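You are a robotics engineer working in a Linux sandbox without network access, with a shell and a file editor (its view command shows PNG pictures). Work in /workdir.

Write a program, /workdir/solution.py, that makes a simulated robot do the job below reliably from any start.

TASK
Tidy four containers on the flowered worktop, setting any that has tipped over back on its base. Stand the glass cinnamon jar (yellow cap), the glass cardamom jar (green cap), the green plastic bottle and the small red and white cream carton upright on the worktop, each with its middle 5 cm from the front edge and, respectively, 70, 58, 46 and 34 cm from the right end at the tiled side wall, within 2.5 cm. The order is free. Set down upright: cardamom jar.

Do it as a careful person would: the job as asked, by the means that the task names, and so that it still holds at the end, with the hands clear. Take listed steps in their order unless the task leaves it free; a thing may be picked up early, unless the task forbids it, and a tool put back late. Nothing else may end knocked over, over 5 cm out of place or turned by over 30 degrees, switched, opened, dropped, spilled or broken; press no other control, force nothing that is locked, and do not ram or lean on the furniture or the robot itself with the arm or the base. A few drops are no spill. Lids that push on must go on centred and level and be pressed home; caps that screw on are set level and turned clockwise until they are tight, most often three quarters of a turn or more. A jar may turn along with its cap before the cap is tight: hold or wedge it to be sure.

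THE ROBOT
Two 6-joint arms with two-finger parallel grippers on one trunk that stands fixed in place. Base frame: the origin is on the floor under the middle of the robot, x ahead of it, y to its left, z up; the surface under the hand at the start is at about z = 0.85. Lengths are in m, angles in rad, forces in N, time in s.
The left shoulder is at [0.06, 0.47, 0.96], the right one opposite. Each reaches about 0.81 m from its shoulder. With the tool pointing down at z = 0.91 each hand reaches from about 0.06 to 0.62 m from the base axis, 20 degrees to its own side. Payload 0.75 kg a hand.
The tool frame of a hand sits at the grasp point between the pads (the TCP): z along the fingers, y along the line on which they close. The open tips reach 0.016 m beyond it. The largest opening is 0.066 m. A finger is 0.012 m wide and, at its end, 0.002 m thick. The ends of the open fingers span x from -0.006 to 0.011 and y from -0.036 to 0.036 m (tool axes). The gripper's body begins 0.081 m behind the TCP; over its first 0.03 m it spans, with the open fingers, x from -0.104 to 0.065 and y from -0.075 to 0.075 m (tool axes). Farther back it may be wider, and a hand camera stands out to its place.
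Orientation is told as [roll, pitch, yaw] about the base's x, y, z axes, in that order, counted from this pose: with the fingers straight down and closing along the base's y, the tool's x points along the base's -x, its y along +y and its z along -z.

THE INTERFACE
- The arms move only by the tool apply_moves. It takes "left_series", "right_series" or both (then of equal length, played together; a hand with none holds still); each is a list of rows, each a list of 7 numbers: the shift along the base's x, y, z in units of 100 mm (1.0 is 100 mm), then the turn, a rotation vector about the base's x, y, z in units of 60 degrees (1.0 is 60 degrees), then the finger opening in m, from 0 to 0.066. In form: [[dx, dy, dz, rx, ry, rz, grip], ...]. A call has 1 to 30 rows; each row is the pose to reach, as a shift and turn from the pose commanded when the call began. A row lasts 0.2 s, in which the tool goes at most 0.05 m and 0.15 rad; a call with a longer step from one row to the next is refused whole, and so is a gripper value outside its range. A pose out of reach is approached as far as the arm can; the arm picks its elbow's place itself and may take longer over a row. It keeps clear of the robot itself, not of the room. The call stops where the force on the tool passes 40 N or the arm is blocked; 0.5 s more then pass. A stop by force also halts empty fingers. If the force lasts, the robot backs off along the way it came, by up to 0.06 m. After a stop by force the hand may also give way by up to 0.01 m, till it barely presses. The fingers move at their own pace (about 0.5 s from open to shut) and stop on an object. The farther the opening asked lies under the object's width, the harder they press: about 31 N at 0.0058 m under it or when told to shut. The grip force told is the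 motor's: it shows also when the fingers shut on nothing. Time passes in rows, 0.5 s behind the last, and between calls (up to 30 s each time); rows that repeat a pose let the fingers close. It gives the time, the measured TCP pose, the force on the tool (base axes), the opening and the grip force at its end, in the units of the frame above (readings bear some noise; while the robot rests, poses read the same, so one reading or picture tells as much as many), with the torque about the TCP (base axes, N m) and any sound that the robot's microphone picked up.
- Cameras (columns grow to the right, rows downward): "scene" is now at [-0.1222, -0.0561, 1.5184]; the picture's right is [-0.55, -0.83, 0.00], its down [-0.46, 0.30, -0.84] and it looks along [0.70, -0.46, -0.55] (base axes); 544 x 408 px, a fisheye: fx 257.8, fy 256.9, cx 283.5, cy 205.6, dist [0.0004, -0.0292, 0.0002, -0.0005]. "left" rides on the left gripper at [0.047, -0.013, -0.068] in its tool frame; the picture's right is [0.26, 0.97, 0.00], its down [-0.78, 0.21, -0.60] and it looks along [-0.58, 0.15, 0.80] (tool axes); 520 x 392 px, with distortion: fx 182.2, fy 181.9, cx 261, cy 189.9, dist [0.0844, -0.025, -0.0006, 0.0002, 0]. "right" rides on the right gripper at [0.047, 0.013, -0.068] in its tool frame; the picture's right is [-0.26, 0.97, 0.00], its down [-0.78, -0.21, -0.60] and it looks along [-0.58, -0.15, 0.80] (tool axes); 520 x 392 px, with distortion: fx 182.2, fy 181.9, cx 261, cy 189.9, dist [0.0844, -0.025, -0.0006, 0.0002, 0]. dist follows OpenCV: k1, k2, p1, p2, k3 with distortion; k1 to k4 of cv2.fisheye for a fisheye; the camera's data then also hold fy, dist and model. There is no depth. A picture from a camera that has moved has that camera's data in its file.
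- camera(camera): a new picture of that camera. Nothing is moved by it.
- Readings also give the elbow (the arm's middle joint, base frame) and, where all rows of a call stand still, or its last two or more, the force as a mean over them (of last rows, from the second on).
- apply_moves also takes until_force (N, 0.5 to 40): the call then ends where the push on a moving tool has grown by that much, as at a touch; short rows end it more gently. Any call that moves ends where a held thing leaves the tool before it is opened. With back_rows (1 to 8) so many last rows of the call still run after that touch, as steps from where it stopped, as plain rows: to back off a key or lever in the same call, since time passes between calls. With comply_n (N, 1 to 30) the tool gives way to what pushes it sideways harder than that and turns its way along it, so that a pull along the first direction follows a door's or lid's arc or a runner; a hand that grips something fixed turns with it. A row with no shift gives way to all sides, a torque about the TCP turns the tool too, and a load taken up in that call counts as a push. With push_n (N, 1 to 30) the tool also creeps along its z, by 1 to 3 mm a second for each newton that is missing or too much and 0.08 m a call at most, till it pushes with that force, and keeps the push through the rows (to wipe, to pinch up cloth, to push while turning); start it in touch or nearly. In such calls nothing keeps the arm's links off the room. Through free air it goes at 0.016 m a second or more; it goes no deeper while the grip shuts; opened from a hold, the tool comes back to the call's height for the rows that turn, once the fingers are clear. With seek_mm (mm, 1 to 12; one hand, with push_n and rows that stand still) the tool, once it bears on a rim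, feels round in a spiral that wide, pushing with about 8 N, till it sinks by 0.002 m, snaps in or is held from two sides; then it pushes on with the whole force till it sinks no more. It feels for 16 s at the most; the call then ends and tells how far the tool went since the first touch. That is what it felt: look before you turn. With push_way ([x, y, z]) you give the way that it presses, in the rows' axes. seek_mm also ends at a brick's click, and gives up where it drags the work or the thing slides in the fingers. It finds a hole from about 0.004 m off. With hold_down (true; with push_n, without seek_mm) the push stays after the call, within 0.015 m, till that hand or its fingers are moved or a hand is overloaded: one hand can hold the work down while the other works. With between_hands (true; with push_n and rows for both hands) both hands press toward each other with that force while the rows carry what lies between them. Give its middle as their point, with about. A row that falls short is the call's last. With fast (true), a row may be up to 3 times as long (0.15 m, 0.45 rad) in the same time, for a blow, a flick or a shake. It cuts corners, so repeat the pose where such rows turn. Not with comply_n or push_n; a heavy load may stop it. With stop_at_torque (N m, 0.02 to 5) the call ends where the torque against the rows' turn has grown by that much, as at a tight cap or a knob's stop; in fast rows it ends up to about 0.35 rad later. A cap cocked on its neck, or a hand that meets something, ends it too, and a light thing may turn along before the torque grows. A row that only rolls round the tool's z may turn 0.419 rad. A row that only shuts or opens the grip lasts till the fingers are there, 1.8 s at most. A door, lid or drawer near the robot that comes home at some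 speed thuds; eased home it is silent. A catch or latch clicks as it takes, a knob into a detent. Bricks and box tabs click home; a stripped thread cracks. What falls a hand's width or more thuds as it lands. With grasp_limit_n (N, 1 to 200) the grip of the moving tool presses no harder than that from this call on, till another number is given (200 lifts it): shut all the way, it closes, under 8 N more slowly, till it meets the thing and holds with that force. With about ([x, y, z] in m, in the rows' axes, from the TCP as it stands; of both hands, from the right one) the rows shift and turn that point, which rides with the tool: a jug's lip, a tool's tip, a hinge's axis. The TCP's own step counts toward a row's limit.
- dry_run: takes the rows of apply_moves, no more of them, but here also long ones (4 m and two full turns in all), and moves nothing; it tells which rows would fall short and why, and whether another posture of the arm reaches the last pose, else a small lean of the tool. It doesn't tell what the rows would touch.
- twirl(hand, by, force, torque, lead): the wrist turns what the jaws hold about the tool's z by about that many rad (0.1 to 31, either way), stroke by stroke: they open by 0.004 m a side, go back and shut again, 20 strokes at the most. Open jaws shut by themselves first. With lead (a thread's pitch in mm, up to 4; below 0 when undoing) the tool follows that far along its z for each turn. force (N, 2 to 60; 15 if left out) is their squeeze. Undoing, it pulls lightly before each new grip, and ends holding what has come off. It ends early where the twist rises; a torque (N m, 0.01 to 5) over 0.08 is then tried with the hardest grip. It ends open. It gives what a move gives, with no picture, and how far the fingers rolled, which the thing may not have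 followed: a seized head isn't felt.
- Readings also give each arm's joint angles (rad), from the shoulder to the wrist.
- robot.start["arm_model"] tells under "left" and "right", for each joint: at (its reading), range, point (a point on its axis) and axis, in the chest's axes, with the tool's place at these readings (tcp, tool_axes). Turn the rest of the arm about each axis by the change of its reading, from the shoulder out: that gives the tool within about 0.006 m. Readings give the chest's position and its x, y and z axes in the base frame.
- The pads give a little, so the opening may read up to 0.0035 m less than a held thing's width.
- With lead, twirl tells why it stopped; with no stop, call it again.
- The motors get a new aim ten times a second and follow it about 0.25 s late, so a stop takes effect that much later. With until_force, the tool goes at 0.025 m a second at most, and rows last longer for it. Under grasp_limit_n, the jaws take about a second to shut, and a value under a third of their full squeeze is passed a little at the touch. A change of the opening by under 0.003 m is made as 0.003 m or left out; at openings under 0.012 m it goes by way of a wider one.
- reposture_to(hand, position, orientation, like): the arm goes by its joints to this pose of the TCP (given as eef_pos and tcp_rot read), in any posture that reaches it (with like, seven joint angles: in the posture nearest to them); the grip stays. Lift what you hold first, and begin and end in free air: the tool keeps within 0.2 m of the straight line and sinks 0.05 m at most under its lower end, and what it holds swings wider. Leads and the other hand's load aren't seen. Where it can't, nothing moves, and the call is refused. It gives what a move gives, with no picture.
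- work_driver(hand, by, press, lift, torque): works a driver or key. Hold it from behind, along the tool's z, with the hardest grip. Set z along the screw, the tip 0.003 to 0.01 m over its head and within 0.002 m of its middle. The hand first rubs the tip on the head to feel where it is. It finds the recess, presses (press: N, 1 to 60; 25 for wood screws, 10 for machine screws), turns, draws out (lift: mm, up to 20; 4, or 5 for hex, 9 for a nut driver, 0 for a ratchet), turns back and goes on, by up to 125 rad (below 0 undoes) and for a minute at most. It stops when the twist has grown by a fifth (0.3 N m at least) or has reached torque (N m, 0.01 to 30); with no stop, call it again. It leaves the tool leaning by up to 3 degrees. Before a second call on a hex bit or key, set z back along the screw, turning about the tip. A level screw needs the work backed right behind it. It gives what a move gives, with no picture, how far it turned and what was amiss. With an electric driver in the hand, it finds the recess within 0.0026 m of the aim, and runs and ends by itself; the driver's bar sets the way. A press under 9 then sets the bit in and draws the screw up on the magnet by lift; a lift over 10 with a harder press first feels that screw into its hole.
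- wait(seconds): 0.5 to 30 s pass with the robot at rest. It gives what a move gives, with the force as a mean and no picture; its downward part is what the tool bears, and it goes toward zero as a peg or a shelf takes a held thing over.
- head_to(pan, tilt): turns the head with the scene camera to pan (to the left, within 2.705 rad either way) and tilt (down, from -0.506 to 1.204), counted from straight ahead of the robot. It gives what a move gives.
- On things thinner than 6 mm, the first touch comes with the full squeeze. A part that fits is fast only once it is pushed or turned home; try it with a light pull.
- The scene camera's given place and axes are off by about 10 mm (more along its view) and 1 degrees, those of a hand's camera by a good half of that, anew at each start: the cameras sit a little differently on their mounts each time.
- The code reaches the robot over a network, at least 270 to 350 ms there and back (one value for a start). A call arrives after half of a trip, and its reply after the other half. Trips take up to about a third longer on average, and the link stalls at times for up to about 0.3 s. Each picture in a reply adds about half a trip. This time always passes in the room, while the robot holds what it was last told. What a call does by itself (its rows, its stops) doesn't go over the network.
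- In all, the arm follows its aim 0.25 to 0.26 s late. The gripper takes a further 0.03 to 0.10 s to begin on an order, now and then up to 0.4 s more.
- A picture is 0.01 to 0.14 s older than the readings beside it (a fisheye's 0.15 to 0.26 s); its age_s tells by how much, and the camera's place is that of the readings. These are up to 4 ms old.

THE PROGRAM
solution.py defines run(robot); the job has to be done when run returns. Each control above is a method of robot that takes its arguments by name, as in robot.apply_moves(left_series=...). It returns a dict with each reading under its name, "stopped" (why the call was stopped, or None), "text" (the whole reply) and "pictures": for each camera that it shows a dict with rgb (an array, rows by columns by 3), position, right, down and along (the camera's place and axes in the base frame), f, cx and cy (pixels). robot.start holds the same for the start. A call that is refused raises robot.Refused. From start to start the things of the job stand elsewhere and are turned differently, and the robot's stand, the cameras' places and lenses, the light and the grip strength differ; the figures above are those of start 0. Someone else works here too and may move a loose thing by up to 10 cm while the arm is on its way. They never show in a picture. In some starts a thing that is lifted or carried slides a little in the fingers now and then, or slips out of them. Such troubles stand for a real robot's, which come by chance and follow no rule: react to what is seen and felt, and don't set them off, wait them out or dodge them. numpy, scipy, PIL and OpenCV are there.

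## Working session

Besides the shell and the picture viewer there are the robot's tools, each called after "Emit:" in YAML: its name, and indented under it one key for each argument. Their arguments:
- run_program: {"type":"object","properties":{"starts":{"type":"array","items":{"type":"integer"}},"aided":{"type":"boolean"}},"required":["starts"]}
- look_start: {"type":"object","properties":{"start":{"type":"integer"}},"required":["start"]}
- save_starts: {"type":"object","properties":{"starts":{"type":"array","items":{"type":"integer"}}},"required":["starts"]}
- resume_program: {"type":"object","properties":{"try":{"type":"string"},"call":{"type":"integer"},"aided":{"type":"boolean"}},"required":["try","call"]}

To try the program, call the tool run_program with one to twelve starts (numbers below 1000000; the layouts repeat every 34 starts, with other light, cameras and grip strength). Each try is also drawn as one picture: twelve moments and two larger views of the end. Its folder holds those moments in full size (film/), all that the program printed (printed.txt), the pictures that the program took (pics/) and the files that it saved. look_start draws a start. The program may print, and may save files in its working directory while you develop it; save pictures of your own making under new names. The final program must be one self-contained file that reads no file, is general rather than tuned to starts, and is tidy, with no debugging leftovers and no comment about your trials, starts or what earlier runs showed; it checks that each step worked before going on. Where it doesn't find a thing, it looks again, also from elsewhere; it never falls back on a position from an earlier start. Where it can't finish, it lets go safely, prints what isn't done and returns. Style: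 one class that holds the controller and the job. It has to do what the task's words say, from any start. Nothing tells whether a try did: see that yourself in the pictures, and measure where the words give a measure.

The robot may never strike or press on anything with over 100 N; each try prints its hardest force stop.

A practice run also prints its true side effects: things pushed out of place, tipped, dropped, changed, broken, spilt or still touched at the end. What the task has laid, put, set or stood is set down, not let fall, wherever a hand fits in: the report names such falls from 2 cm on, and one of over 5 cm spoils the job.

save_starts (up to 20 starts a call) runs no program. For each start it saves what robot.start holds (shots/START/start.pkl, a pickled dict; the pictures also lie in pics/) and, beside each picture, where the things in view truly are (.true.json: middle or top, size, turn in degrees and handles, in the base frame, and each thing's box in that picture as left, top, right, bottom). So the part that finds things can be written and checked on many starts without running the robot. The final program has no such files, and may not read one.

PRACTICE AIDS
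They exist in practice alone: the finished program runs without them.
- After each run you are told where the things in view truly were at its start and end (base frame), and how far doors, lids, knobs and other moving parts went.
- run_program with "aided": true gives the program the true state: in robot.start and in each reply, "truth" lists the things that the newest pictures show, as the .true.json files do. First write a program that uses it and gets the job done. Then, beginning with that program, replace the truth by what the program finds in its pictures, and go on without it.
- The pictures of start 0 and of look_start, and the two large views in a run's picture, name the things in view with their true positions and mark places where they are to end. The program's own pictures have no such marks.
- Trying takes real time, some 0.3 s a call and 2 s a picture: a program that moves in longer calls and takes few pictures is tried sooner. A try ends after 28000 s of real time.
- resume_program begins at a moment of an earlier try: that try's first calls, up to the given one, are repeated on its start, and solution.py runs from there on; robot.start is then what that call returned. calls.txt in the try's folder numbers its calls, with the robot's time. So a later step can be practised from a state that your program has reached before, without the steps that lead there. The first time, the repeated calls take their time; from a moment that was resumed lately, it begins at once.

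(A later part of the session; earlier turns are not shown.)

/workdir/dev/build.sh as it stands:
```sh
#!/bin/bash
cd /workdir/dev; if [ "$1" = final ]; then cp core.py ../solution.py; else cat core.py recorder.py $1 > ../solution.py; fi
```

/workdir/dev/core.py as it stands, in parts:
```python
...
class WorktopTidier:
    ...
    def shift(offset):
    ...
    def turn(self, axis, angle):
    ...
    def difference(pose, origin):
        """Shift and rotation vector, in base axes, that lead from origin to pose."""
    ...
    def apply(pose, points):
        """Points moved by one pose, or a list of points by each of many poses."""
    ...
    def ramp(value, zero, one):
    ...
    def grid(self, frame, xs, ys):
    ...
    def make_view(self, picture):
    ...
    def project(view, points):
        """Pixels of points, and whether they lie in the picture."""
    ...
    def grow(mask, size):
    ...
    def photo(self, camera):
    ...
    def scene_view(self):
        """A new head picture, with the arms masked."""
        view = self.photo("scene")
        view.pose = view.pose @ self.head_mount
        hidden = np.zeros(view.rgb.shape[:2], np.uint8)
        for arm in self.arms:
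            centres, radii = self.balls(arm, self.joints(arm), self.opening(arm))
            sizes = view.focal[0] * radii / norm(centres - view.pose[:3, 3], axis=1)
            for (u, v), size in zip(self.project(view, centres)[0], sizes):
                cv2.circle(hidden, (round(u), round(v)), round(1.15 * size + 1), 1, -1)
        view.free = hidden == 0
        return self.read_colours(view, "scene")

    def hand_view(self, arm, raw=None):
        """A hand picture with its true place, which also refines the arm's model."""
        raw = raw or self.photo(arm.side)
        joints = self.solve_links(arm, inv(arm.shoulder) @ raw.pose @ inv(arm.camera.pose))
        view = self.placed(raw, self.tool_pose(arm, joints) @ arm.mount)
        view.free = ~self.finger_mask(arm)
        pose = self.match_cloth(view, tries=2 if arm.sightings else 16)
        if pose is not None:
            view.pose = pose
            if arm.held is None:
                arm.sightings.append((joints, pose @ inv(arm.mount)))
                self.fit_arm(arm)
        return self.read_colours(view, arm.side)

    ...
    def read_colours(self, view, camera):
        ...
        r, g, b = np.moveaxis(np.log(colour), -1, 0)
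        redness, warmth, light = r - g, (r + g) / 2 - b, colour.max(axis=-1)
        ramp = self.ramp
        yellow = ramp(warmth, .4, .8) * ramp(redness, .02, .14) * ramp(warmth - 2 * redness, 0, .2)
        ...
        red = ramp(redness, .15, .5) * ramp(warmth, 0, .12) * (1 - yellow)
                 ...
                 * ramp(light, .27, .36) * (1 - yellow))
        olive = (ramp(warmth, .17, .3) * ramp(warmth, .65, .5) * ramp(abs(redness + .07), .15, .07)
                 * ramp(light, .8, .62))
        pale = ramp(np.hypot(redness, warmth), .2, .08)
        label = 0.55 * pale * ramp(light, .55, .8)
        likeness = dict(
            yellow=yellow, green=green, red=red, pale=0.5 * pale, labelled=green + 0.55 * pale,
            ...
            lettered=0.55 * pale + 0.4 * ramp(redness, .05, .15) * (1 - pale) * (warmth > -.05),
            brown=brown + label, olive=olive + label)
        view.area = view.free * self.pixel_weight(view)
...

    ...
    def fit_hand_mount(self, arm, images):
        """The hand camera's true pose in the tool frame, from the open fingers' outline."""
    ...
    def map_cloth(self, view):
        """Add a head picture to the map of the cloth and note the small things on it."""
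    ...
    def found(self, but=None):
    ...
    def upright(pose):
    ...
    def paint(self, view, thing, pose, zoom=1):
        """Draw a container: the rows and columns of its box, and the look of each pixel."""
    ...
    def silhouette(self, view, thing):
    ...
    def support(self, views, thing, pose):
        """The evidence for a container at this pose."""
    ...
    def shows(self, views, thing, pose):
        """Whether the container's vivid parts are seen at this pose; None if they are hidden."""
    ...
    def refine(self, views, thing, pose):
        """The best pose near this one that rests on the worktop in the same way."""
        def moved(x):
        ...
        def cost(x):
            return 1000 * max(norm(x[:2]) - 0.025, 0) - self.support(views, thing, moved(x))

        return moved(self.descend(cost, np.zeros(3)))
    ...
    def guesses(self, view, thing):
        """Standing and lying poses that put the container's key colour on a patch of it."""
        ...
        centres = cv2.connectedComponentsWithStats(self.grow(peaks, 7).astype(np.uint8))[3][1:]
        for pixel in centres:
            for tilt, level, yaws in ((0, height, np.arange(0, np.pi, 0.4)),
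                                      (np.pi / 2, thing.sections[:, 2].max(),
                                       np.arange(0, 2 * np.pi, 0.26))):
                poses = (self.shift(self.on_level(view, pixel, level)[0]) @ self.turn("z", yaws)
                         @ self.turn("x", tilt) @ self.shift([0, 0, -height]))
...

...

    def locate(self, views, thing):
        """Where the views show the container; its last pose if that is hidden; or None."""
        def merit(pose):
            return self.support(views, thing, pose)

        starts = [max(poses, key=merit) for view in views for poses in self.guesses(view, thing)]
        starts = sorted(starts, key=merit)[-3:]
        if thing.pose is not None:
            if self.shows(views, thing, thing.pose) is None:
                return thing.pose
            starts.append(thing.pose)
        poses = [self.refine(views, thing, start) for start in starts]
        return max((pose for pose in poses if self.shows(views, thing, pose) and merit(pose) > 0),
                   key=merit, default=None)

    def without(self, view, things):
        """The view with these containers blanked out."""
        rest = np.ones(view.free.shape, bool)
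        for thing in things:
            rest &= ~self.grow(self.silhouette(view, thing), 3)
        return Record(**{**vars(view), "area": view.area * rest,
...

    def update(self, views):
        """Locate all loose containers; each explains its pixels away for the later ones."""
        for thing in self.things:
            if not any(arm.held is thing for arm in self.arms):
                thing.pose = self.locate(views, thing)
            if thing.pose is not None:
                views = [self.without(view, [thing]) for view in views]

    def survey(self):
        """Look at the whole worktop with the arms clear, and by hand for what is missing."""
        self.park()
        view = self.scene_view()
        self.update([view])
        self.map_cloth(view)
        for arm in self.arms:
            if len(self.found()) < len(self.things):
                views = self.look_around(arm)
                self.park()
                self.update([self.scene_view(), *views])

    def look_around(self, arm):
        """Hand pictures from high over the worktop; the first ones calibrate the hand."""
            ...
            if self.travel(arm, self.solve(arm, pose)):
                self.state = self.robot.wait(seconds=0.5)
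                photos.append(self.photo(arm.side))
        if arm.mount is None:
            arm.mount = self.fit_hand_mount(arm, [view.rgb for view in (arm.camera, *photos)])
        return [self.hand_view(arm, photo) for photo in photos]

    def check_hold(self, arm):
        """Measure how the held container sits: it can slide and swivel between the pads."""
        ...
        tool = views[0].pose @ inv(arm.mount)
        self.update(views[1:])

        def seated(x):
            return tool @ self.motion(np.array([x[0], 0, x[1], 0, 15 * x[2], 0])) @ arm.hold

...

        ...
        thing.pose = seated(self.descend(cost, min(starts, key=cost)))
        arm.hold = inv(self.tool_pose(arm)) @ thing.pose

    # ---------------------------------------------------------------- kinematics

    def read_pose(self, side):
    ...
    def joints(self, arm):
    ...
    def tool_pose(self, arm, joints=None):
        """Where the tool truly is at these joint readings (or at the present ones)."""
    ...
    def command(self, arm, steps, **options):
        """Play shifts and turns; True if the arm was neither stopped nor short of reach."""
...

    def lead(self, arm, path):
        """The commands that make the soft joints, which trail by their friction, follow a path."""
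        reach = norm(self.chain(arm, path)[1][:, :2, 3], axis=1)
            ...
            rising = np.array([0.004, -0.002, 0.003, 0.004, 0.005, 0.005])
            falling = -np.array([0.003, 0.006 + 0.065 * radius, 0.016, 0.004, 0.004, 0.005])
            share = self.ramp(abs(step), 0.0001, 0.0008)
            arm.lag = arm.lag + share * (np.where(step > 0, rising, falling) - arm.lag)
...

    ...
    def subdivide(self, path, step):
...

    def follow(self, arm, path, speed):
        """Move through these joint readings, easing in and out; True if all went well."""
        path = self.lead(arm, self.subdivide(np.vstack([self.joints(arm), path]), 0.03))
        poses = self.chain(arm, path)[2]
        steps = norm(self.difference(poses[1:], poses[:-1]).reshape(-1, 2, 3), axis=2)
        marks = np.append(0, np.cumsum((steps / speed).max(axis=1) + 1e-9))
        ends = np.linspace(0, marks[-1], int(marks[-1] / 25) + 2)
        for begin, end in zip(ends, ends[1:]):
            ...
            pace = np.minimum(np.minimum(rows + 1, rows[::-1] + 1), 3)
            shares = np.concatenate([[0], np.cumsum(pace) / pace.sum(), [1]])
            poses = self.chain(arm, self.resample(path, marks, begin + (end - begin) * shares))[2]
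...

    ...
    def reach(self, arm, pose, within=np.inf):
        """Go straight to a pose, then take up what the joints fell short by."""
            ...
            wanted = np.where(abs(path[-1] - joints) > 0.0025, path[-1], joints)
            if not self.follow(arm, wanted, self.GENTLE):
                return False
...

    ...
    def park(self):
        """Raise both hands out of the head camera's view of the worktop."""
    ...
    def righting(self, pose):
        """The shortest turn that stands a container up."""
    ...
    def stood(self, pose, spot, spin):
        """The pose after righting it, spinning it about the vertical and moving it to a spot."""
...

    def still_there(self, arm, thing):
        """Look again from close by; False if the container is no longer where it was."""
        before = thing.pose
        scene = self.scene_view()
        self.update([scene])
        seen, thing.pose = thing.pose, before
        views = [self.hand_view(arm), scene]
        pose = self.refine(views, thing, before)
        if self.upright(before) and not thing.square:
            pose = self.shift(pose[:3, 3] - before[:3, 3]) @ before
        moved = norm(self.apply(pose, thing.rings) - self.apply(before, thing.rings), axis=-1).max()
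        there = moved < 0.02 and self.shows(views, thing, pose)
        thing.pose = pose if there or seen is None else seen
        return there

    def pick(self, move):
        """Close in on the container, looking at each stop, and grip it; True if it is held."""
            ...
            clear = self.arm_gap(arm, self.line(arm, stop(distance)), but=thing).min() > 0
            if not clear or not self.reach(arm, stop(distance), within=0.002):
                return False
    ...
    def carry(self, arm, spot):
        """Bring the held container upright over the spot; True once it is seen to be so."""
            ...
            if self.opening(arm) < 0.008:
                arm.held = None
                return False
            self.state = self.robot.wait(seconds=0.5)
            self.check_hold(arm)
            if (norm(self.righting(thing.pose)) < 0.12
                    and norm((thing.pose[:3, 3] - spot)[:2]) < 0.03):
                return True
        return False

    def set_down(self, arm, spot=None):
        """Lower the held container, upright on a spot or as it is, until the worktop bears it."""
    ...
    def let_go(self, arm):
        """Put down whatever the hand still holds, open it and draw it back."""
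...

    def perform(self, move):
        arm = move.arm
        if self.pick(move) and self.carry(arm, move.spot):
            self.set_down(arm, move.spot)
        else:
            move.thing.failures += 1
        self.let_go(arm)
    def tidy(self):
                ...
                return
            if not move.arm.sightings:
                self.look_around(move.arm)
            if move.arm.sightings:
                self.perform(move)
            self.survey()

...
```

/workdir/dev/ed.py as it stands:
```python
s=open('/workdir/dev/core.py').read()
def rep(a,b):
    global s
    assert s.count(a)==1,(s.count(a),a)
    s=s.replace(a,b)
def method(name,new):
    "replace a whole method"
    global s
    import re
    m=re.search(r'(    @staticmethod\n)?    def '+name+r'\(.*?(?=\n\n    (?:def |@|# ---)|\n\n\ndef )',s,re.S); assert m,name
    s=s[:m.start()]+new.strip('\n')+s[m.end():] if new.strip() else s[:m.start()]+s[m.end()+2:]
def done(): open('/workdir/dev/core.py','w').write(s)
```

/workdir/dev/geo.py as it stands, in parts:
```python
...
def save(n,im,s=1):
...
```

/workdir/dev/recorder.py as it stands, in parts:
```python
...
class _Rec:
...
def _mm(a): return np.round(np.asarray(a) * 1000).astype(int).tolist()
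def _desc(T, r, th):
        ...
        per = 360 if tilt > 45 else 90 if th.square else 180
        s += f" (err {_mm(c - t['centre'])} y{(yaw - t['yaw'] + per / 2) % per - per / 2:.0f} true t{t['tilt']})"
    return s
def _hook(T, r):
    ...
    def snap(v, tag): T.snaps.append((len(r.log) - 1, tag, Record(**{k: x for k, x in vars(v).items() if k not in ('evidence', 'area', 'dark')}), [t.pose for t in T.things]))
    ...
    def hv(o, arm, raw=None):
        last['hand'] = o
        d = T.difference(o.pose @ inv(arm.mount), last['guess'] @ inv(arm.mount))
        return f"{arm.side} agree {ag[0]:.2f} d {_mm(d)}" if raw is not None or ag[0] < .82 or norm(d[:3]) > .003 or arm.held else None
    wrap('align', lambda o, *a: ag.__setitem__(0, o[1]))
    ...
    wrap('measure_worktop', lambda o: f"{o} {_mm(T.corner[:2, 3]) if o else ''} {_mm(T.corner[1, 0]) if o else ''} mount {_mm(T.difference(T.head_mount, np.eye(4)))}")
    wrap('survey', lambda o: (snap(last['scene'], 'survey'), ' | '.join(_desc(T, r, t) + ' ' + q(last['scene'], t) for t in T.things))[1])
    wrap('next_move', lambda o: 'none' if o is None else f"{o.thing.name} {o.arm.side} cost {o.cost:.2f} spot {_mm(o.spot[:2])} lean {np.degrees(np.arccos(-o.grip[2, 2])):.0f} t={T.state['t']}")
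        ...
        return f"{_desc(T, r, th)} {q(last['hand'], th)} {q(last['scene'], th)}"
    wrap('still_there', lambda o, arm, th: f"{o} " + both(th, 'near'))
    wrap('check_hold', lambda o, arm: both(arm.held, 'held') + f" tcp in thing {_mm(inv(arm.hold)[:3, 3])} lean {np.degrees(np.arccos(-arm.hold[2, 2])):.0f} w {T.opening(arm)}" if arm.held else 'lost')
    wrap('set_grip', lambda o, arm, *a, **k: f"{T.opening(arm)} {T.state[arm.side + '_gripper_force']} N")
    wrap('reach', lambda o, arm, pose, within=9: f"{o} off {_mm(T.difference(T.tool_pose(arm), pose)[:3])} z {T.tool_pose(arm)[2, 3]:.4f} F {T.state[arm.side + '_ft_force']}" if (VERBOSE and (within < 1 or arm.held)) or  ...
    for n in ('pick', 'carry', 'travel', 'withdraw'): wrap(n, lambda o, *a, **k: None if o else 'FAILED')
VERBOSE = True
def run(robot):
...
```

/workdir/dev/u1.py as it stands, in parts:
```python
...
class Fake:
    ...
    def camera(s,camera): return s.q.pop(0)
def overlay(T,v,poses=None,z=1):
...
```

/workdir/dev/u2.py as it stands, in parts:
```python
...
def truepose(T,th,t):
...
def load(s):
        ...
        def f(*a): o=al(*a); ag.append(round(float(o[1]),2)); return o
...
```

```bash
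cd /workdir/dev; python3 - <<'E'
from ed import *
rep('''        olive = (ramp(warmth, .17, .3) * ramp(warmth, .65, .5) * ramp(abs(redness + .07), .15, .07)
                 * ramp(light, .8, .62))
''','''        olive = (ramp(warmth, .1, .26) * ramp(warmth, .65, .5) * ramp(abs(redness + .08), .14, .06)
                 * ramp(light, .75, .58))
''')
rep('''        label = 0.55 * pale * ramp(light, .55, .8)
''','''        stripe = ramp(warmth, .12, .22) * ramp(light, .62, .78) * ramp(redness, .08, .03)
        label = (ramp(abs(redness), .25, .15) * ramp(warmth, -.12, -.04) * (1 - stripe)
                 * (0.46 + 0.08 * ramp(light, .85, .65)))
''')
rep("brown=brown + label, olive=olive + label)","brown=np.maximum(brown, label), olive=np.maximum(olive, label))")
rep('''            return 1000 * max(norm(x[:2]) - 0.025, 0) - self.support(views, thing, moved(x))
''','''            drift = 20 * norm(x) + 1000 * max(norm(x[:2]) - 0.025, 0)
            return drift - self.support(views, thing, moved(x))
''')
method('locate','''
    def locate(self, views, thing):
        """Where the views show the container; its last pose if that is hidden; or None."""
        def merit(pose):
            return self.support(views, thing, pose) - self.differs(thing, pose)

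        starts = [max(poses, key=merit) for view in views for poses in self.guesses(view, thing)]
        last = [] if thing.pose is None else [thing.pose]
        poses = [self.refine(views, thing, start)
                 for start in sorted(starts, key=merit)[-3:] + last]
        poses = [pose for pose in poses if self.shows(views, thing, pose) and merit(pose) > 0]
        hidden = [pose for pose in last if self.shows(views, thing, pose) is None]
        return max(poses or hidden, key=merit, default=None)

    def differs(self, thing, pose):
        """Whether a pose is clearly another than the container's last one."""
        ends = np.outer([0, 2], thing.middle)
        return (thing.pose is None or pose is None or
                norm(self.apply(pose, ends) - self.apply(thing.pose, ends), axis=1).max() > 0.02)
''')
method('without','''
    def without(self, view, thing):
        """The view with a container blanked out."""
        rest = ~self.grow(self.silhouette(view, thing), 3)
        return Record(**{**vars(view), "area": view.area * rest,
                         "evidence": view.evidence * rest[..., None]})
''')
method('update','''
    def update(self, views):
        """Locate the containers, each in what the former leave; True if none has changed."""
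        unchanged = True
        for thing in self.things:
            pose = self.locate(views, thing)
            unchanged &= not self.differs(thing, pose)
            thing.pose = pose
            if pose is not None:
                views = [self.without(view, thing) for view in views]
        return unchanged

    def watch_others(self, view, busy):
        """Follow the containers that have been moved while the hand is busy with one."""
        view = self.without(view, busy)
        for thing in self.found(but=busy):
            if self.shows([view], thing, thing.pose) is False:
                pose = self.locate([view], thing)
                thing.pose = thing.pose if pose is None else pose
            view = self.without(view, thing)
''')
method('survey','''
    def survey(self):
        """Look at the worktop with the arms clear; if anything is new, with the hands too."""
        self.park()
        view = self.scene_view()
        if not self.update([view]):
            if not self.cloth_weight.any():
                self.map_cloth(view)
            views = [view for arm in self.arms for view in self.look_around(arm)]
            view = self.scene_view()
            self.update([view, *views])
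        self.map_cloth(view)
''')
rep('''        if arm.mount is None:
''','''        self.park()
        if arm.mount is None:
''')
rep('''        self.update(views[1:])

''','''
''')
rep('''        arm.hold = inv(self.tool_pose(arm)) @ thing.pose
''','''        arm.hold = inv(self.tool_pose(arm)) @ thing.pose
        self.watch_others(views[1], thing)
''')
method('still_there','''
    def still_there(self, arm, thing):
        """Measure the container from close by; False if it is no longer where it was."""
        views = [self.hand_view(arm), self.scene_view()]
        pose = self.refine(views, thing, thing.pose)
        if self.differs(thing, pose) or not self.shows(views, thing, pose):
            return False
        if self.upright(pose) and not thing.square:
            pose[:3, :3] = thing.pose[:3, :3]
        thing.pose = pose
        self.watch_others(views[1], thing)
        return True
''')
rep('''    def lead(self, arm, path):
''','''    def lead(self, arm, path, friction):
''')
rep("share = self.ramp(abs(step), 0.0001, 0.0008)","share = friction * self.ramp(abs(step), 0.0002, 0.002)")
rep("0.006 + 0.065 * radius, 0.016,","0.006 + 0.06 * radius, 0.012,")
rep("def follow(self, arm, path, speed):","def follow(self, arm, path, speed, friction=1.0):")
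rep('''        path = self.lead(arm, self.subdivide(np.vstack([self.joints(arm), path]), 0.03))
''','''        path = self.subdivide(np.vstack([self.joints(arm), path]), 0.03)
        path = self.lead(arm, path, friction)
''')
rep("int(marks[-1] / 25) + 2","int(marks[-1] / 24) + 2")
rep("np.cumsum(pace) / pace.sum(), [1]])","np.cumsum(pace) / pace.sum(), [1, 1, 1]])")
rep("if not self.follow(arm, wanted, self.GENTLE):","if not self.follow(arm, wanted, self.GENTLE, friction=0.4):")
rep("within=0.002","within=0.0025")
method('set_down','''
    def clearance(self, arm):
        """The held container's height over the worktop."""
        return self.apply(self.tool_pose(arm) @ arm.hold, arm.held.rings)[..., 2].min() - self.TOP

    def set_down(self, arm):
        """Lower the held container until the hand sinks no more, then ease off."""
        step, pressed = 0.003, 0.0
        self.reach(arm, self.shift([0, 0, -self.clearance(arm)]) @ self.tool_pose(arm))
        for _ in range(14):
            before = self.clearance(arm)
            if not self.command(arm, np.tile([0, 0, -step, 0, 0, 0], (3, 1))):
                break
            sunk = before - self.clearance(arm)
            pressed = pressed + step - sunk if sunk < step / 2 else 0.0
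            if pressed > np.clip(2 * self.clearance(arm), 0.004, 0.012):
                self.command(arm, np.tile([0, 0, pressed, 0, 0, 0], (2, 1)))
                break
        arm.held.pose = self.settled(arm.held, self.tool_pose(arm) @ arm.hold)
        arm.held = None

    def settled(self, thing, pose):
        """The standing or lying pose on the worktop that is nearest to this one."""
        foot = [*pose[:2, 3], self.TOP]
        if self.upright(pose):
            return self.stood(pose, foot, 0.0)
        return (self.shift(foot) @ self.turn("z", np.arctan2(pose[0, 2], -pose[1, 2]))
                @ self.turn("x", np.pi / 2) @ self.shift([0, thing.sections[:, 2].max(), 0]))
''')
rep('''            if (norm(self.righting(thing.pose)) < 0.12
                    and norm((thing.pose[:3, 3] - spot)[:2]) < 0.03):
                return True
''','''            if (norm(self.righting(thing.pose)) < 0.12
                    and norm((thing.pose[:3, 3] - spot)[:2]) < 0.03):
                above = self.stood(thing.pose, spot + [0, 0, 0.008], 0.0)
                return self.reach(arm, above @ inv(arm.hold), within=0.003)
''')
rep('''                arm.held = None
                return False
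''','''                thing.pose = arm.held = None
                return False
''')
method('perform','''
    def perform(self, move):
        if not (self.pick(move) and self.carry(move.arm, move.spot)):
            move.thing.failures += 1
        self.let_go(move.arm)
''')
rep('''            if not move.arm.sightings:
                self.look_around(move.arm)
            if move.arm.sightings:
                self.perform(move)
''','''            self.perform(move)
''')
done()
r=open('recorder.py').read()
r=r.replace("VERBOSE = True","VERBOSE = False")
r=r.replace("if raw is not None or ag[0] < .82 or norm(d[:3]) > .003 or arm.held else None","if ag[0] < .83 or (norm(d[:3]) > .004 and len(arm.sightings) > 1) else None")
r=r.replace("if (VERBOSE and (within < 1 or arm.held)) or not o else None)","if (VERBOSE and (within < 1 or arm.held)) or not o or norm(T.difference(T.tool_pose(arm), pose)[:3]) > within + .0015 else None)")
r=r.replace("""        s += f" (err {_mm(c - t['centre'])} y{(yaw - t['yaw'] + per / 2) % per - per / 2:.0f} true t{t['tilt']})"
    return s""","""        s += f" (err {_mm(c - t['centre'])} y{(yaw - t['yaw'] + per / 2) % per - per / 2:.0f} t{t['tilt']})"
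    return s.replace(', ', ',')""")
r=r.replace("""' | '.join(_desc(T, r, t) + ' ' + q(last['scene'], t) for t in T.things))[1])""","""' | '.join(_desc(T, r, t) + ' ' + q(last['scene'], t) for t in T.things if new(t)))[1])
    def new(t):
        o = last.get(t.name); last[t.name] = t.pose
        return T.differs(t, o)""")
r=r.replace("""        last['hand'] = o
""","""        last['hand'] = o
        if raw is not None: snap(o, 'look')
""")
open('recorder.py','w').write(r)
E
python3 u1.py; ./build.sh
```

```text
3 True [ 0.2173 -0.6675] -0.0025 3.902998924255371
0.6958005428314209
   green [378,-289,875] y-91 t90 (err [0,2,0] y-1 t90) 21.1
   cream [435,-485,916] y-6 t0 (err [0,3,0] y-7 t0) 5.2
   cinnamon [360,51,871] y-93 t90 (err [-1,-1,-1] y-3 t90) 5.4
   cardamom [360,-98,871] y-87 t90 (err [0,4,-1] y3 t90) 6.3
   right [1, 1, 1, 1, 1, 1, 1, 1, 1, 1, 1, 1] [8, -4, 4, -27, 18, -7, 3, 4, -2, -1, -2, 1, -1, -1, -1, -6, 3, -1] 0.40763529141743976
   left [1, 1, 1, 1, 1, 1, 1] [-3, 0, -2, 14, -29, -28, -9, -1, -2, 4, -2, 0, -2, 1, -1, 8, 1, -3] 0.42659194128853933
cinnamon jar left 0.46125655940012017 0.23554182052612305
11 True [ 0.271 -0.668] 0.0 3.453878879547119
0.8872976303100586
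   green [430,-290,875] y-91 t90 (err [2,1,0] y-1 t90) 18.7
   cream [496,-393,916] y111 t0 (err [0,3,0] y-2 t0) 4.4
   cinnamon [415,51,871] y-92 t90 (err [4,-1,-1] y-2 t90) 4.6
   cardamom [413,-100,871] y-88 t90 (err [3,2,-1] y2 t90) 6.3
   right [1, 1, 1, 1, 1, 1, 1, 1, 1, 1, 1, 1] [26, -5, 7, -83, 17, -15, 7, 4, -2, -7, -3, 2, -1, 0, -1, -1, -2, -2] 0.4085453748703003
   left [1, 1, 0, 0, 1, 1, 1] [-5, -48, 29, 7, -31, -41, -1, -18, -15, -22, -10, 0, -1, 1, -2, 16, -5, -5] 0.489142690386091
cinnamon jar left 0.5541592653589793 0.1594984531402588
20 True [ 0.271 -0.62 ] 0.0 2.7580089569091797
0.60420823097229
   green [422,-234,875] y-84 t90 (err [1,0,0] y-1 t90) 19.0
   cream [481,-305,916] y134 t0 (err [0,1,0] y16 t0) 4.3
   cinnamon [413,100,871] y-90 t90 (err [2,-2,-1] y-0 t90) 5.0
   cardamom [412,-52,871] y-89 t90 (err [2,0,-1] y1 t90) 5.7
   right [1, 1, 1, 1, 1, 1, 1, 1, 1, 1, 1, 1] [0, -9, -1, 27, 69, 3, 14, -6, -3, -1, 2, 0, -2, 1, -1, -6, 7, 0] 0.4292968511581421
   left [1, 1, 1, 1, 1, 1, 1] [-16, 1, 8, 55, -37, 56, -4, -4, 0, 4, -7, -1, -1, 1, -1, 2, 6, 6] 0.42444889886038645
cinnamon jar left 0.4537086854707323 0.19620847702026367
34 True [ 0.22  -0.618] 0.0 3.1594936847686768
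0.7538435459136963
   green [366,-182,875] y-99 t90 (err [0,1,0] y-2 t90) 20.7Traceback (most recent call last):
  File "/workdir/dev/u1.py", line 28, in <module>
    for th in T.things: print('  ',_desc(T,R,th),np.round(T.support([v],th,th.pose),1))
                                                          ~~~~~~~~~^^^^^^^^^^^^^^^^
  File "/workdir/dev/core.py", line 585, in support
    return sum(view.evidence[self.paint(view, thing, pose, view.zoom)].sum() / view.zoom ** 2
               for view in views)
  File "/workdir/dev/core.py", line 585, in <genexpr>
    return sum(view.evidence[self.paint(view, thing, pose, view.zoom)].sum() / view.zoom ** 2
                             ~~~~~~~~~~^^^^^^^^^^^^^^^^^^^^^^^^^^^^^^
  File "/workdir/dev/core.py", line 561, in paint
    pixels, inside = self.project(view, self.apply(pose, thing.rings))
                                        ~~~~~~~~~~^^^^^^^^^^^^^^^^^^^
  File "/workdir/dev/core.py", line 164, in apply
    offset = pose[:3, 3] if pose.ndim == 2 else pose[..., None, :3, 3]
                            ^^^^^^^^^
AttributeError: 'NoneType' object has no attribute 'ndim'
```

```bash
cd /workdir/dev; cat > u4.py <<'E'
from u2 import *
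import u2
L,R,T,v=load(34)
th=T.things[1]; p=truepose(T,th,R.truth['single cream carton'])
print(T.shows([v],th,p),T.support([v],th,p))
r,c,l=T.paint(v,th,p); col=np.log(v.rgb[r,c]/T.white['scene']+.03); f=np.dstack([col[...,0]-col[...,1],col[...,:2].mean(-1)-col[...,2],np.exp(col.max(-1)),v.evidence[r,c,l]/v.area[r,c]])
for k in np.unique(l)[1:]:
    m=~T.grow(l!=k,2); print(T.LOOKS[k],m.sum(),m.any() and np.percentile(f[m],[10,50,90],axis=0).T.round(2).tolist())
for P in T.guesses(v,th):
    m=[T.support([v],th,p) for p in P]; k=np.argmax(m); print(P[k][:3,3].round(3),np.round(m,1))
L,R,T,v=load(11); T.update([v]); T.map_cloth(v); arm=T.arms[1]
P=[(L[i-1][2],T.make_view(o['pictures'][arm.side])) for i,(n,k,o) in enumerate(L) if i and arm.side in o['pictures']]
T.state=P[0][0]; arm.mount=T.fit_hand_mount(arm,[arm.camera.rgb,P[0][1].rgb,P[1][1].rgb]); ims=[]
for st,p in P:
    T.state=st; w=T.hand_view(arm,p); ims.append(overlay(T,w)[::2,::2]); print(len(arm.sightings),u2._mm(T.joints(arm)),u2._mm(T.difference(w.pose@inv(arm.mount),p.pose@inv(arm.camera.pose))),u2._mm(T.difference(T.read_pose('left'),p.pose@inv(arm.camera.pose))))
save('a',np.hstack(ims[:6]))
E
python3 u4.py
```

```text
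True 7.028942010854919
yellow 61 [[0.15, 0.25, 0.29], [0.39, 0.9, 1.14], [0.54, 0.7, 0.74], [-1.0, 1.0, 1.0]]
red 122 [[0.13, 0.43, 0.75], [0.04, 0.22, 0.43], [0.34, 0.42, 0.81], [-1.0, 0.58, 1.0]]
clear 2 [[0.23, 0.24, 0.24], [0.28, 0.3, 0.33], [0.51, 0.53, 0.54], [0.0, 0.0, 0.0]]
printed 206 [[0.21, 0.57, 1.09], [0.11, 0.33, 0.59], [0.69, 0.8, 1.04], [0.13, 1.0, 1.0]]
lettered 287 [[0.01, 0.06, 0.24], [-0.02, 0.01, 0.11], [0.79, 1.03, 1.17], [-0.2, 0.1, 0.1]]
[ 0.226 -0.214  0.85 ] [-7.  -7.4 -6.8 -6.3 -7.1 -7.3 -6.7 -6.3]
[ 0.163 -0.253  0.878] [-18.  -14.5 -10.6  -7.2  -0.3   4.2   4.9   4.1   1.2  -3.4  -5.6  -7.6
  -9.7 -10.6  -8.7  -2.8   4.2   1.4  -5.7 -11.3 -16.3 -22.6 -26.8 -23.3
 -18.5]
[0.242 0.081 0.85 ] [-13.3 -13.6 -14.2 -14.3 -13.2 -13.6 -14.2 -14.3]
[0.188 0.138 0.878] [-14.7 -14.2  -9.9  -6.8  -3.5  -1.4  -1.9  -6.8 -13.7 -17.2 -18.1 -17.8
 -16.2 -16.1 -14.8 -13.1 -11.3  -8.6  -5.4  -4.5  -6.9 -10.5 -11.7 -13.4
 -14.7]
1 [-693, 420, 974, -167, 1949, -746] [-3, -9, -3, -38, -43, 51] [-1, 1, 0, 0, -1, 1]
2 [-855, 990, 123, -238, 2199, -985] [-1, -14, 22, -108, -94, 46] [-2, 2, 10, -17, -13, 4]
2 [-937, 561, 1194, -8, 1399, -924] [5, -18, 18, -110, -92, 0] [2, -4, 1, -4, 5, -3]
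2 [-1339, 397, 1666, 908, 1068, -1782] [3, -26, 22, -136, -45, -64] [1, -1, 0, -5, 5, 4]
3 [-1079, 184, 1690, 4, 763, -43] [-7, -12, 9, -58, -2, 31] [0, 0, -1, 0, -4, 1]
4 [-1059, 184, 1585, -45, 882, 1579] [-8, -13, 7, -50, -18, 40] [0, 0, 0, -1, 4, 2]
5 [-1074, 123, 1749, -20, 607, 2882] [-8, -12, 10, -63, -15, 36] [1, 0, 0, 0, 2, 3]
```

```bash
cd /workdir/dev; python3 - <<'E'
from ed import *
rep('''        """A new head picture, with the arms masked."""
''','''        """A new head picture, with the arms and the cupboards masked."""
''')
rep('''        view.free = hidden == 0
''','''        front = self.grid(self.corner, [-0.015, -0.25], np.linspace(0, 1.1, 12))
        outline = self.project(view, np.vstack([front[0], front[1, ::-1]]))[0]
        view.free = cv2.fillPoly(hidden, [outline.astype(np.int32)], 1) == 0
''')
rep('''    def hand_view(self, arm, raw=None):
''','''    def hand_photo(self, arm):
        """A hand picture, taken once the arm has come to rest."""
        for _ in range(4):
            before = self.joints(arm)
            self.state = self.robot.wait(seconds=0.5)
            if abs(self.joints(arm) - before).max() < 0.004:
                break
        return self.photo(arm.side)

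    def hand_view(self, arm, raw=None):
''')
rep("raw = raw or self.photo(arm.side)","raw = raw or self.hand_photo(arm)")
rep('''                self.state = self.robot.wait(seconds=0.5)
                photos.append(self.photo(arm.side))
''','''                photos.append(self.hand_photo(arm))
''')
rep('''            self.state = self.robot.wait(seconds=0.5)
            self.check_hold(arm)
''','''            self.check_hold(arm)
''')
rep('''        for pixel in centres:
            for tilt, level, yaws in ((0, height, np.arange(0, np.pi, 0.4)),
                                      (np.pi / 2, thing.sections[:, 2].max(),
                                       np.arange(0, 2 * np.pi, 0.26))):
''','''        half, radius = np.linspace(0, np.pi, 12, endpoint=False), thing.sections[:, 2].max()
        for pixel in centres:
            for tilt, level, yaws in ((0, height, half[::2]), (np.pi / 2, radius, half),
                                      (np.pi / 2, radius, half + np.pi)):
''')
rep("sorted(starts, key=merit)[-3:]","sorted(starts, key=merit)[-4:]")
done()
E
python3 u1.py | tail -8; ./build.sh
```

```text
0.8042666912078857
   green [366,-182,875] y-99 t90 (err [0,1,0] y-2 t90) 20.8
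   cream [349,-280,878] y-118 t90 (err [-2,2,0] y0 t91) 7.3
   cinnamon [363,102,871] y-92 t90 (err [2,0,-1] y-2 t90) 6.2
   cardamom [361,-49,871] y-88 t90 (err [1,3,-1] y2 t90) 6.9
   right [1, 1, 1, 1, 1, 1, 1, 1, 1, 1, 1, 1] [11, -1, -7, -19, -26, 4, -5, 2, -2, -7, -2, 1, 0, -1, -2, -5, 7, 0] 0.33447349071502686
   left [1, 1, 1, 1, 1, 1, 1] [-14, 3, -4, 35, -33, -29, -7, 0, 0, 4, -2, -1, -1, 1, 0, 9, 4, -3] 0.3418534483228411
cinnamon jar left 0.3848712707305736 0.2348482608795166
```

Emit:
run_program:
  starts: [34,20,11,7]
  aided: true

```text
start 34: the program ran to its end; ended at 435 s after 202 calls; force stops 0; side effects: none; picture: runs/007_start34/film.png
truly, at the start (base frame, m): spice jar middle [0.361, 0.102, 0.872], turned -90.0 degrees; front worktop top [0.345, 0.3, 0.85], turned -90.0 degrees; cardamom jar middle [0.36, -0.052, 0.872], turned -90.0 degrees; washing-up liquid middle [0.366, -0.183, 0.875], turned -97.0 degrees; single cream carton middle [0.351, -0.282, 0.878], turned -118.0 degrees; lid middle [0.294, -0.253, 0.877], turned -118.0 degrees; lid middle [0.317, 0.102, 0.872], turned -90.0 degrees; lid middle [0.315, -0.052, 0.872], turned -90.0 degrees; pitted date middle [0.44, 0.13, 0.858], turned 0.0 degrees; pitted date middle [0.44, -0.04, 0.858], turned 0.0 degrees; pitted date middle [0.521, -0.24, 0.858], turned 4.0 degrees; blender cord middle [0.598, -0.232, 0.863]; blender speed dial middle [0.517, 0.271, 0.89], turned to 0.0 degrees (shut 0.0, open 100.0); blender jar middle [0.587, 0.32, 1.068], turned -90.0 degrees; microwave power dial middle [0.723, -0.301, 1.034], turned to 180.0 degrees (shut 0.0, open 180.0); blender lid middle [0.588, 0.319, 1.17], turned -90.0 degrees
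truly, at the end (base frame, m): spice jar middle [0.271, 0.08, 0.9], turned -148.0 degrees; front worktop top [0.345, 0.3, 0.85], turned -90.0 degrees; cardamom jar middle [0.268, -0.037, 0.9], turned -138.0 degrees; washing-up liquid middle [0.272, -0.158, 0.963], turned -135.0 degrees; single cream carton middle [0.269, -0.271, 0.916], turned -142.0 degrees; blender lid middle [0.588, 0.319, 1.17], turned -90.0 degrees; lid shutter middle [0.604, 0.324, 1.181], slid to 0.0 (shut 0.0, open 0.014); lid middle [0.269, -0.271, 0.981], turned -142.0 degrees; blender jar middle [0.587, 0.32, 1.068], turned -90.0 degrees; blender plug middle [0.58, -0.608, 1.02], turned -180.0 degrees
truly, parts that move: blender speed dial turns from 0 (shut) to 100 (open) degrees: 0 at the start, 0 to 0 on the way, 0 at the end; microwave power dial turns from 0 (shut) to 180 (open) degrees: 180 at the start, 180 to 180 on the way, 180 at the end; lid shutter slides from 0 (shut) to 14 (open) mm: 0 at the start, 0 to 0 on the way, 0 at the end; right cupboard door turns from 0 (shut) to 108 (open) degrees: 0 at the start, 0 to 0 on the way, 0 at the end; microwave door turns from 0 (shut) to 100 (open) degrees: 0 at the start, 0 to 0 on the way, 0 at the end; microwave timer dial turns from 0 (shut) to 300 (open) degrees: 0 at the start, 0 to 0 on the way, 0 at the end
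Done: the green bottle stands 0.2 cm from its place.
Done: the cream carton stands 0.8 cm from its place.
Done: the cinnamon jar stands 0.2 cm from its place.
Done: the cardamom jar stands 0.3 cm from its place.

start 20: the program ran to its end; ended at 609 s after 271 calls; force stops 0; side effects: none; picture: runs/007_start20/film.png
truly, at the start (base frame, m): spice jar middle [0.411, 0.102, 0.872], turned -90.0 degrees; front worktop top [0.395, 0.3, 0.85], turned -90.0 degrees; cardamom jar middle [0.41, -0.052, 0.872], turned -90.0 degrees; washing-up liquid middle [0.421, -0.234, 0.875], turned -83.0 degrees; single cream carton middle [0.481, -0.306, 0.916], turned 118.0 degrees; lid middle [0.481, -0.306, 0.981], turned 118.0 degrees; lid middle [0.367, 0.102, 0.872], turned -90.0 degrees; lid middle [0.365, -0.052, 0.872], turned -90.0 degrees; pitted date middle [0.49, 0.13, 0.858], turned 0.0 degrees; pitted date middle [0.572, -0.24, 0.858], turned 0.0 degrees; pitted date middle [0.49, -0.04, 0.858], turned 0.0 degrees; blender cord middle [0.648, -0.232, 0.863]; blender speed dial middle [0.567, 0.271, 0.89], turned to 0.0 degrees (shut 0.0, open 100.0); microwave power dial middle [0.773, -0.301, 1.034], turned to 180.0 degrees (shut 0.0, open 180.0); blender jar middle [0.637, 0.32, 1.068], turned -90.0 degrees
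truly, at the end (base frame, m): spice jar middle [0.323, 0.084, 0.9], turned -135.0 degrees; front worktop top [0.395, 0.3, 0.85], turned -90.0 degrees; cardamom jar middle [0.316, -0.039, 0.9], turned -166.0 degrees; washing-up liquid middle [0.309, -0.16, 0.963], turned -123.0 degrees; single cream carton middle [0.323, -0.279, 0.916], turned 120.0 degrees; lid middle [0.323, -0.279, 0.981], turned 120.0 degrees; blender lid middle [0.638, 0.319, 1.17], turned -90.0 degrees; lid shutter middle [0.654, 0.324, 1.181], slid to 0.0 (shut 0.0, open 0.014)
truly, parts that move: blender speed dial turns from 0 (shut) to 100 (open) degrees: 0 at the start, 0 to 0 on the way, 0 at the end; microwave power dial turns from 0 (shut) to 180 (open) degrees: 180 at the start, 180 to 180 on the way, 180 at the end; lid shutter slides from 0 (shut) to 14 (open) mm: 0 at the start, 0 to 0 on the way, 0 at the end; right cupboard door turns from 0 (shut) to 108 (open) degrees: 0 at the start, 0 to 0 on the way, 0 at the end; microwave door turns from 0 (shut) to 100 (open) degrees: 0 at the start, 0 to 0 on the way, 0 at the end; microwave timer dial turns from 0 (shut) to 300 (open) degrees: 0 at the start, 0 to 0 on the way, 0 at the end; narrow cupboard door turns from 0 (shut) to 108 (open) degrees: 0 at the start, 0 to 0 on the way, 0 at the end
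Done: the green bottle stands 1.1 cm from its place.
Done: the cream carton stands 0.1 cm from its place.
Not done: the cinnamon jar is not upright.
Done: the cardamom jar stands 0.4 cm from its place.

start 11: the program ran to its end; ended at 520 s after 239 calls; force stops 1, the hardest at 41 N; side effects: none; picture: runs/007_start11/film.png
truly, at the start (base frame, m): spice jar middle [0.411, 0.052, 0.872], turned -90.0 degrees; front worktop top [0.395, 0.25, 0.85], turned -90.0 degrees; cardamom jar middle [0.41, -0.102, 0.872], turned -90.0 degrees; washing-up liquid middle [0.428, -0.291, 0.875], turned -90.0 degrees; single cream carton middle [0.496, -0.396, 0.916], turned 113.0 degrees; lid middle [0.496, -0.396, 0.981], turned 113.0 degrees; plastic milk jug middle [0.611, 0.555, 0.925], turned 120.0 degrees; lid middle [0.365, -0.102, 0.872], turned -90.0 degrees; blender lid middle [0.638, 0.268, 1.17], turned -90.0 degrees; blender jar middle [0.638, 0.269, 1.068], turned -90.0 degrees; lid shutter middle [0.654, 0.274, 1.181], slid to 0.0 (shut 0.0, open 0.014); tall glass middle [0.59, 0.68, 0.918], turned -90.0 degrees; pitted date middle [0.571, -0.29, 0.858], turned 0.0 degrees; blender base middle [0.638, 0.269, 0.919], turned -90.0 degrees; blender speed dial middle [0.567, 0.221, 0.89], turned to 0.0 degrees (shut 0.0, open 100.0); lid middle [0.367, 0.052, 0.872], turned -90.0 degrees
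truly, at the end (base frame, m): spice jar middle [0.322, 0.032, 0.9], turned 140.0 degrees; front worktop top [0.395, 0.25, 0.85], turned -90.0 degrees; cardamom jar middle [0.32, -0.09, 0.9], turned -151.0 degrees; washing-up liquid middle [0.317, -0.208, 0.963], turned -139.0 degrees; single cream carton middle [0.321, -0.326, 0.916], turned 114.0 degrees; lid middle [0.321, -0.326, 0.981], turned 114.0 degrees; blender lid middle [0.638, 0.268, 1.17], turned -90.0 degrees; lid shutter middle [0.654, 0.274, 1.181], slid to 0.0 (shut 0.0, open 0.014)
truly, parts that move: lid shutter slides from 0 (shut) to 14 (open) mm: 0 at the start, 0 to 0 on the way, 0 at the end; blender speed dial turns from 0 (shut) to 100 (open) degrees: 0 at the start, 0 to 0 on the way, 0 at the end; right cupboard door turns from 0 (shut) to 108 (open) degrees: 0 at the start, 0 to 0 on the way, 0 at the end; microwave power dial turns from 0 (shut) to 180 (open) degrees: 180 at the start, 180 to 180 on the way, 180 at the end; microwave timer dial turns from 0 (shut) to 300 (open) degrees: 0 at the start, 0 to 0 on the way, 0 at the end; microwave door turns from 0 (shut) to 100 (open) degrees: 0 at the start, 0 to 0 on the way, 0 at the end; narrow cupboard door turns from 0 (shut) to 108 (open) degrees: 0 at the start, 0 to 0 on the way, 0 at the end
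Done: the green bottle stands 0.4 cm from its place.
Done: the cream carton stands 0.4 cm from its place.
Done: the cinnamon jar stands 0.2 cm from its place.
Done: the cardamom jar stands 0.2 cm from its place.

start 7: the program ran to its end; ended at 316 s after 150 calls; force stops 0; side effects: none; picture: runs/007_start7/film.png
truly, at the start (base frame, m): spice jar middle [0.411, 0.102, 0.872], turned -90.0 degrees; front worktop top [0.395, 0.3, 0.85], turned -90.0 degrees; cardamom jar middle [0.41, -0.052, 0.872], turned -90.0 degrees; washing-up liquid middle [0.428, -0.241, 0.875], turned -90.0 degrees; single cream carton middle [0.508, -0.374, 0.916], turned 54.0 degrees; lid middle [0.367, 0.102, 0.872], turned -90.0 degrees; lid middle [0.365, -0.052, 0.872], turned -90.0 degrees; lid middle [0.508, -0.374, 0.981], turned 54.0 degrees; pitted date middle [0.49, 0.13, 0.858], turned 0.0 degrees; pitted date middle [0.49, -0.04, 0.858], turned 0.0 degrees; pitted date middle [0.571, -0.24, 0.858], turned 0.0 degrees; blender speed dial middle [0.567, 0.271, 0.89], turned to 0.0 degrees (shut 0.0, open 100.0); blender jar middle [0.638, 0.319, 1.068], turned -90.0 degrees
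truly, at the end (base frame, m): spice jar middle [0.323, 0.074, 0.9], turned -118.0 degrees; front worktop top [0.395, 0.3, 0.85], turned -90.0 degrees; cardamom jar middle [0.32, -0.04, 0.9], turned -166.0 degrees; washing-up liquid middle [0.323, -0.155, 0.963], turned -138.0 degrees; single cream carton middle [0.322, -0.277, 0.916], turned 67.0 degrees; lid middle [0.322, -0.277, 0.981], turned 67.0 degrees; blender lid middle [0.638, 0.318, 1.17], turned -90.0 degrees; lid shutter middle [0.654, 0.324, 1.181], slid to 0.0 (shut 0.0, open 0.014)
truly, parts that move: blender speed dial turns from 0 (shut) to 100 (open) degrees: 0 at the start, 0 to 0 on the way, 0 at the end; lid shutter slides from 0 (shut) to 14 (open) mm: 0 at the start, 0 to 0 on the way, 0 at the end; right cupboard door turns from 0 (shut) to 108 (open) degrees: 0 at the start, 0 to 0 on the way, 0 at the end; microwave door turns from 0 (shut) to 100 (open) degrees: 0 at the start, 0 to 0 on the way, 0 at the end; narrow cupboard door turns from 0 (shut) to 108 (open) degrees: 0 at the start, 0 to 0 on the way, 0 at the end; microwave timer dial turns from 0 (shut) to 300 (open) degrees: 0 at the start, 0 to 0 on the way, 0 at the end; microwave power dial turns from 0 (shut) to 180 (open) degrees: 180 at the start, 180 to 180 on the way, 180 at the end
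Done: the green bottle stands 0.4 cm from its place.
Done: the cream carton stands 0.3 cm from its place.
Done: the cinnamon jar stands 0.9 cm from its place.
Done: the cardamom jar stands 0.1 cm from its place.
```

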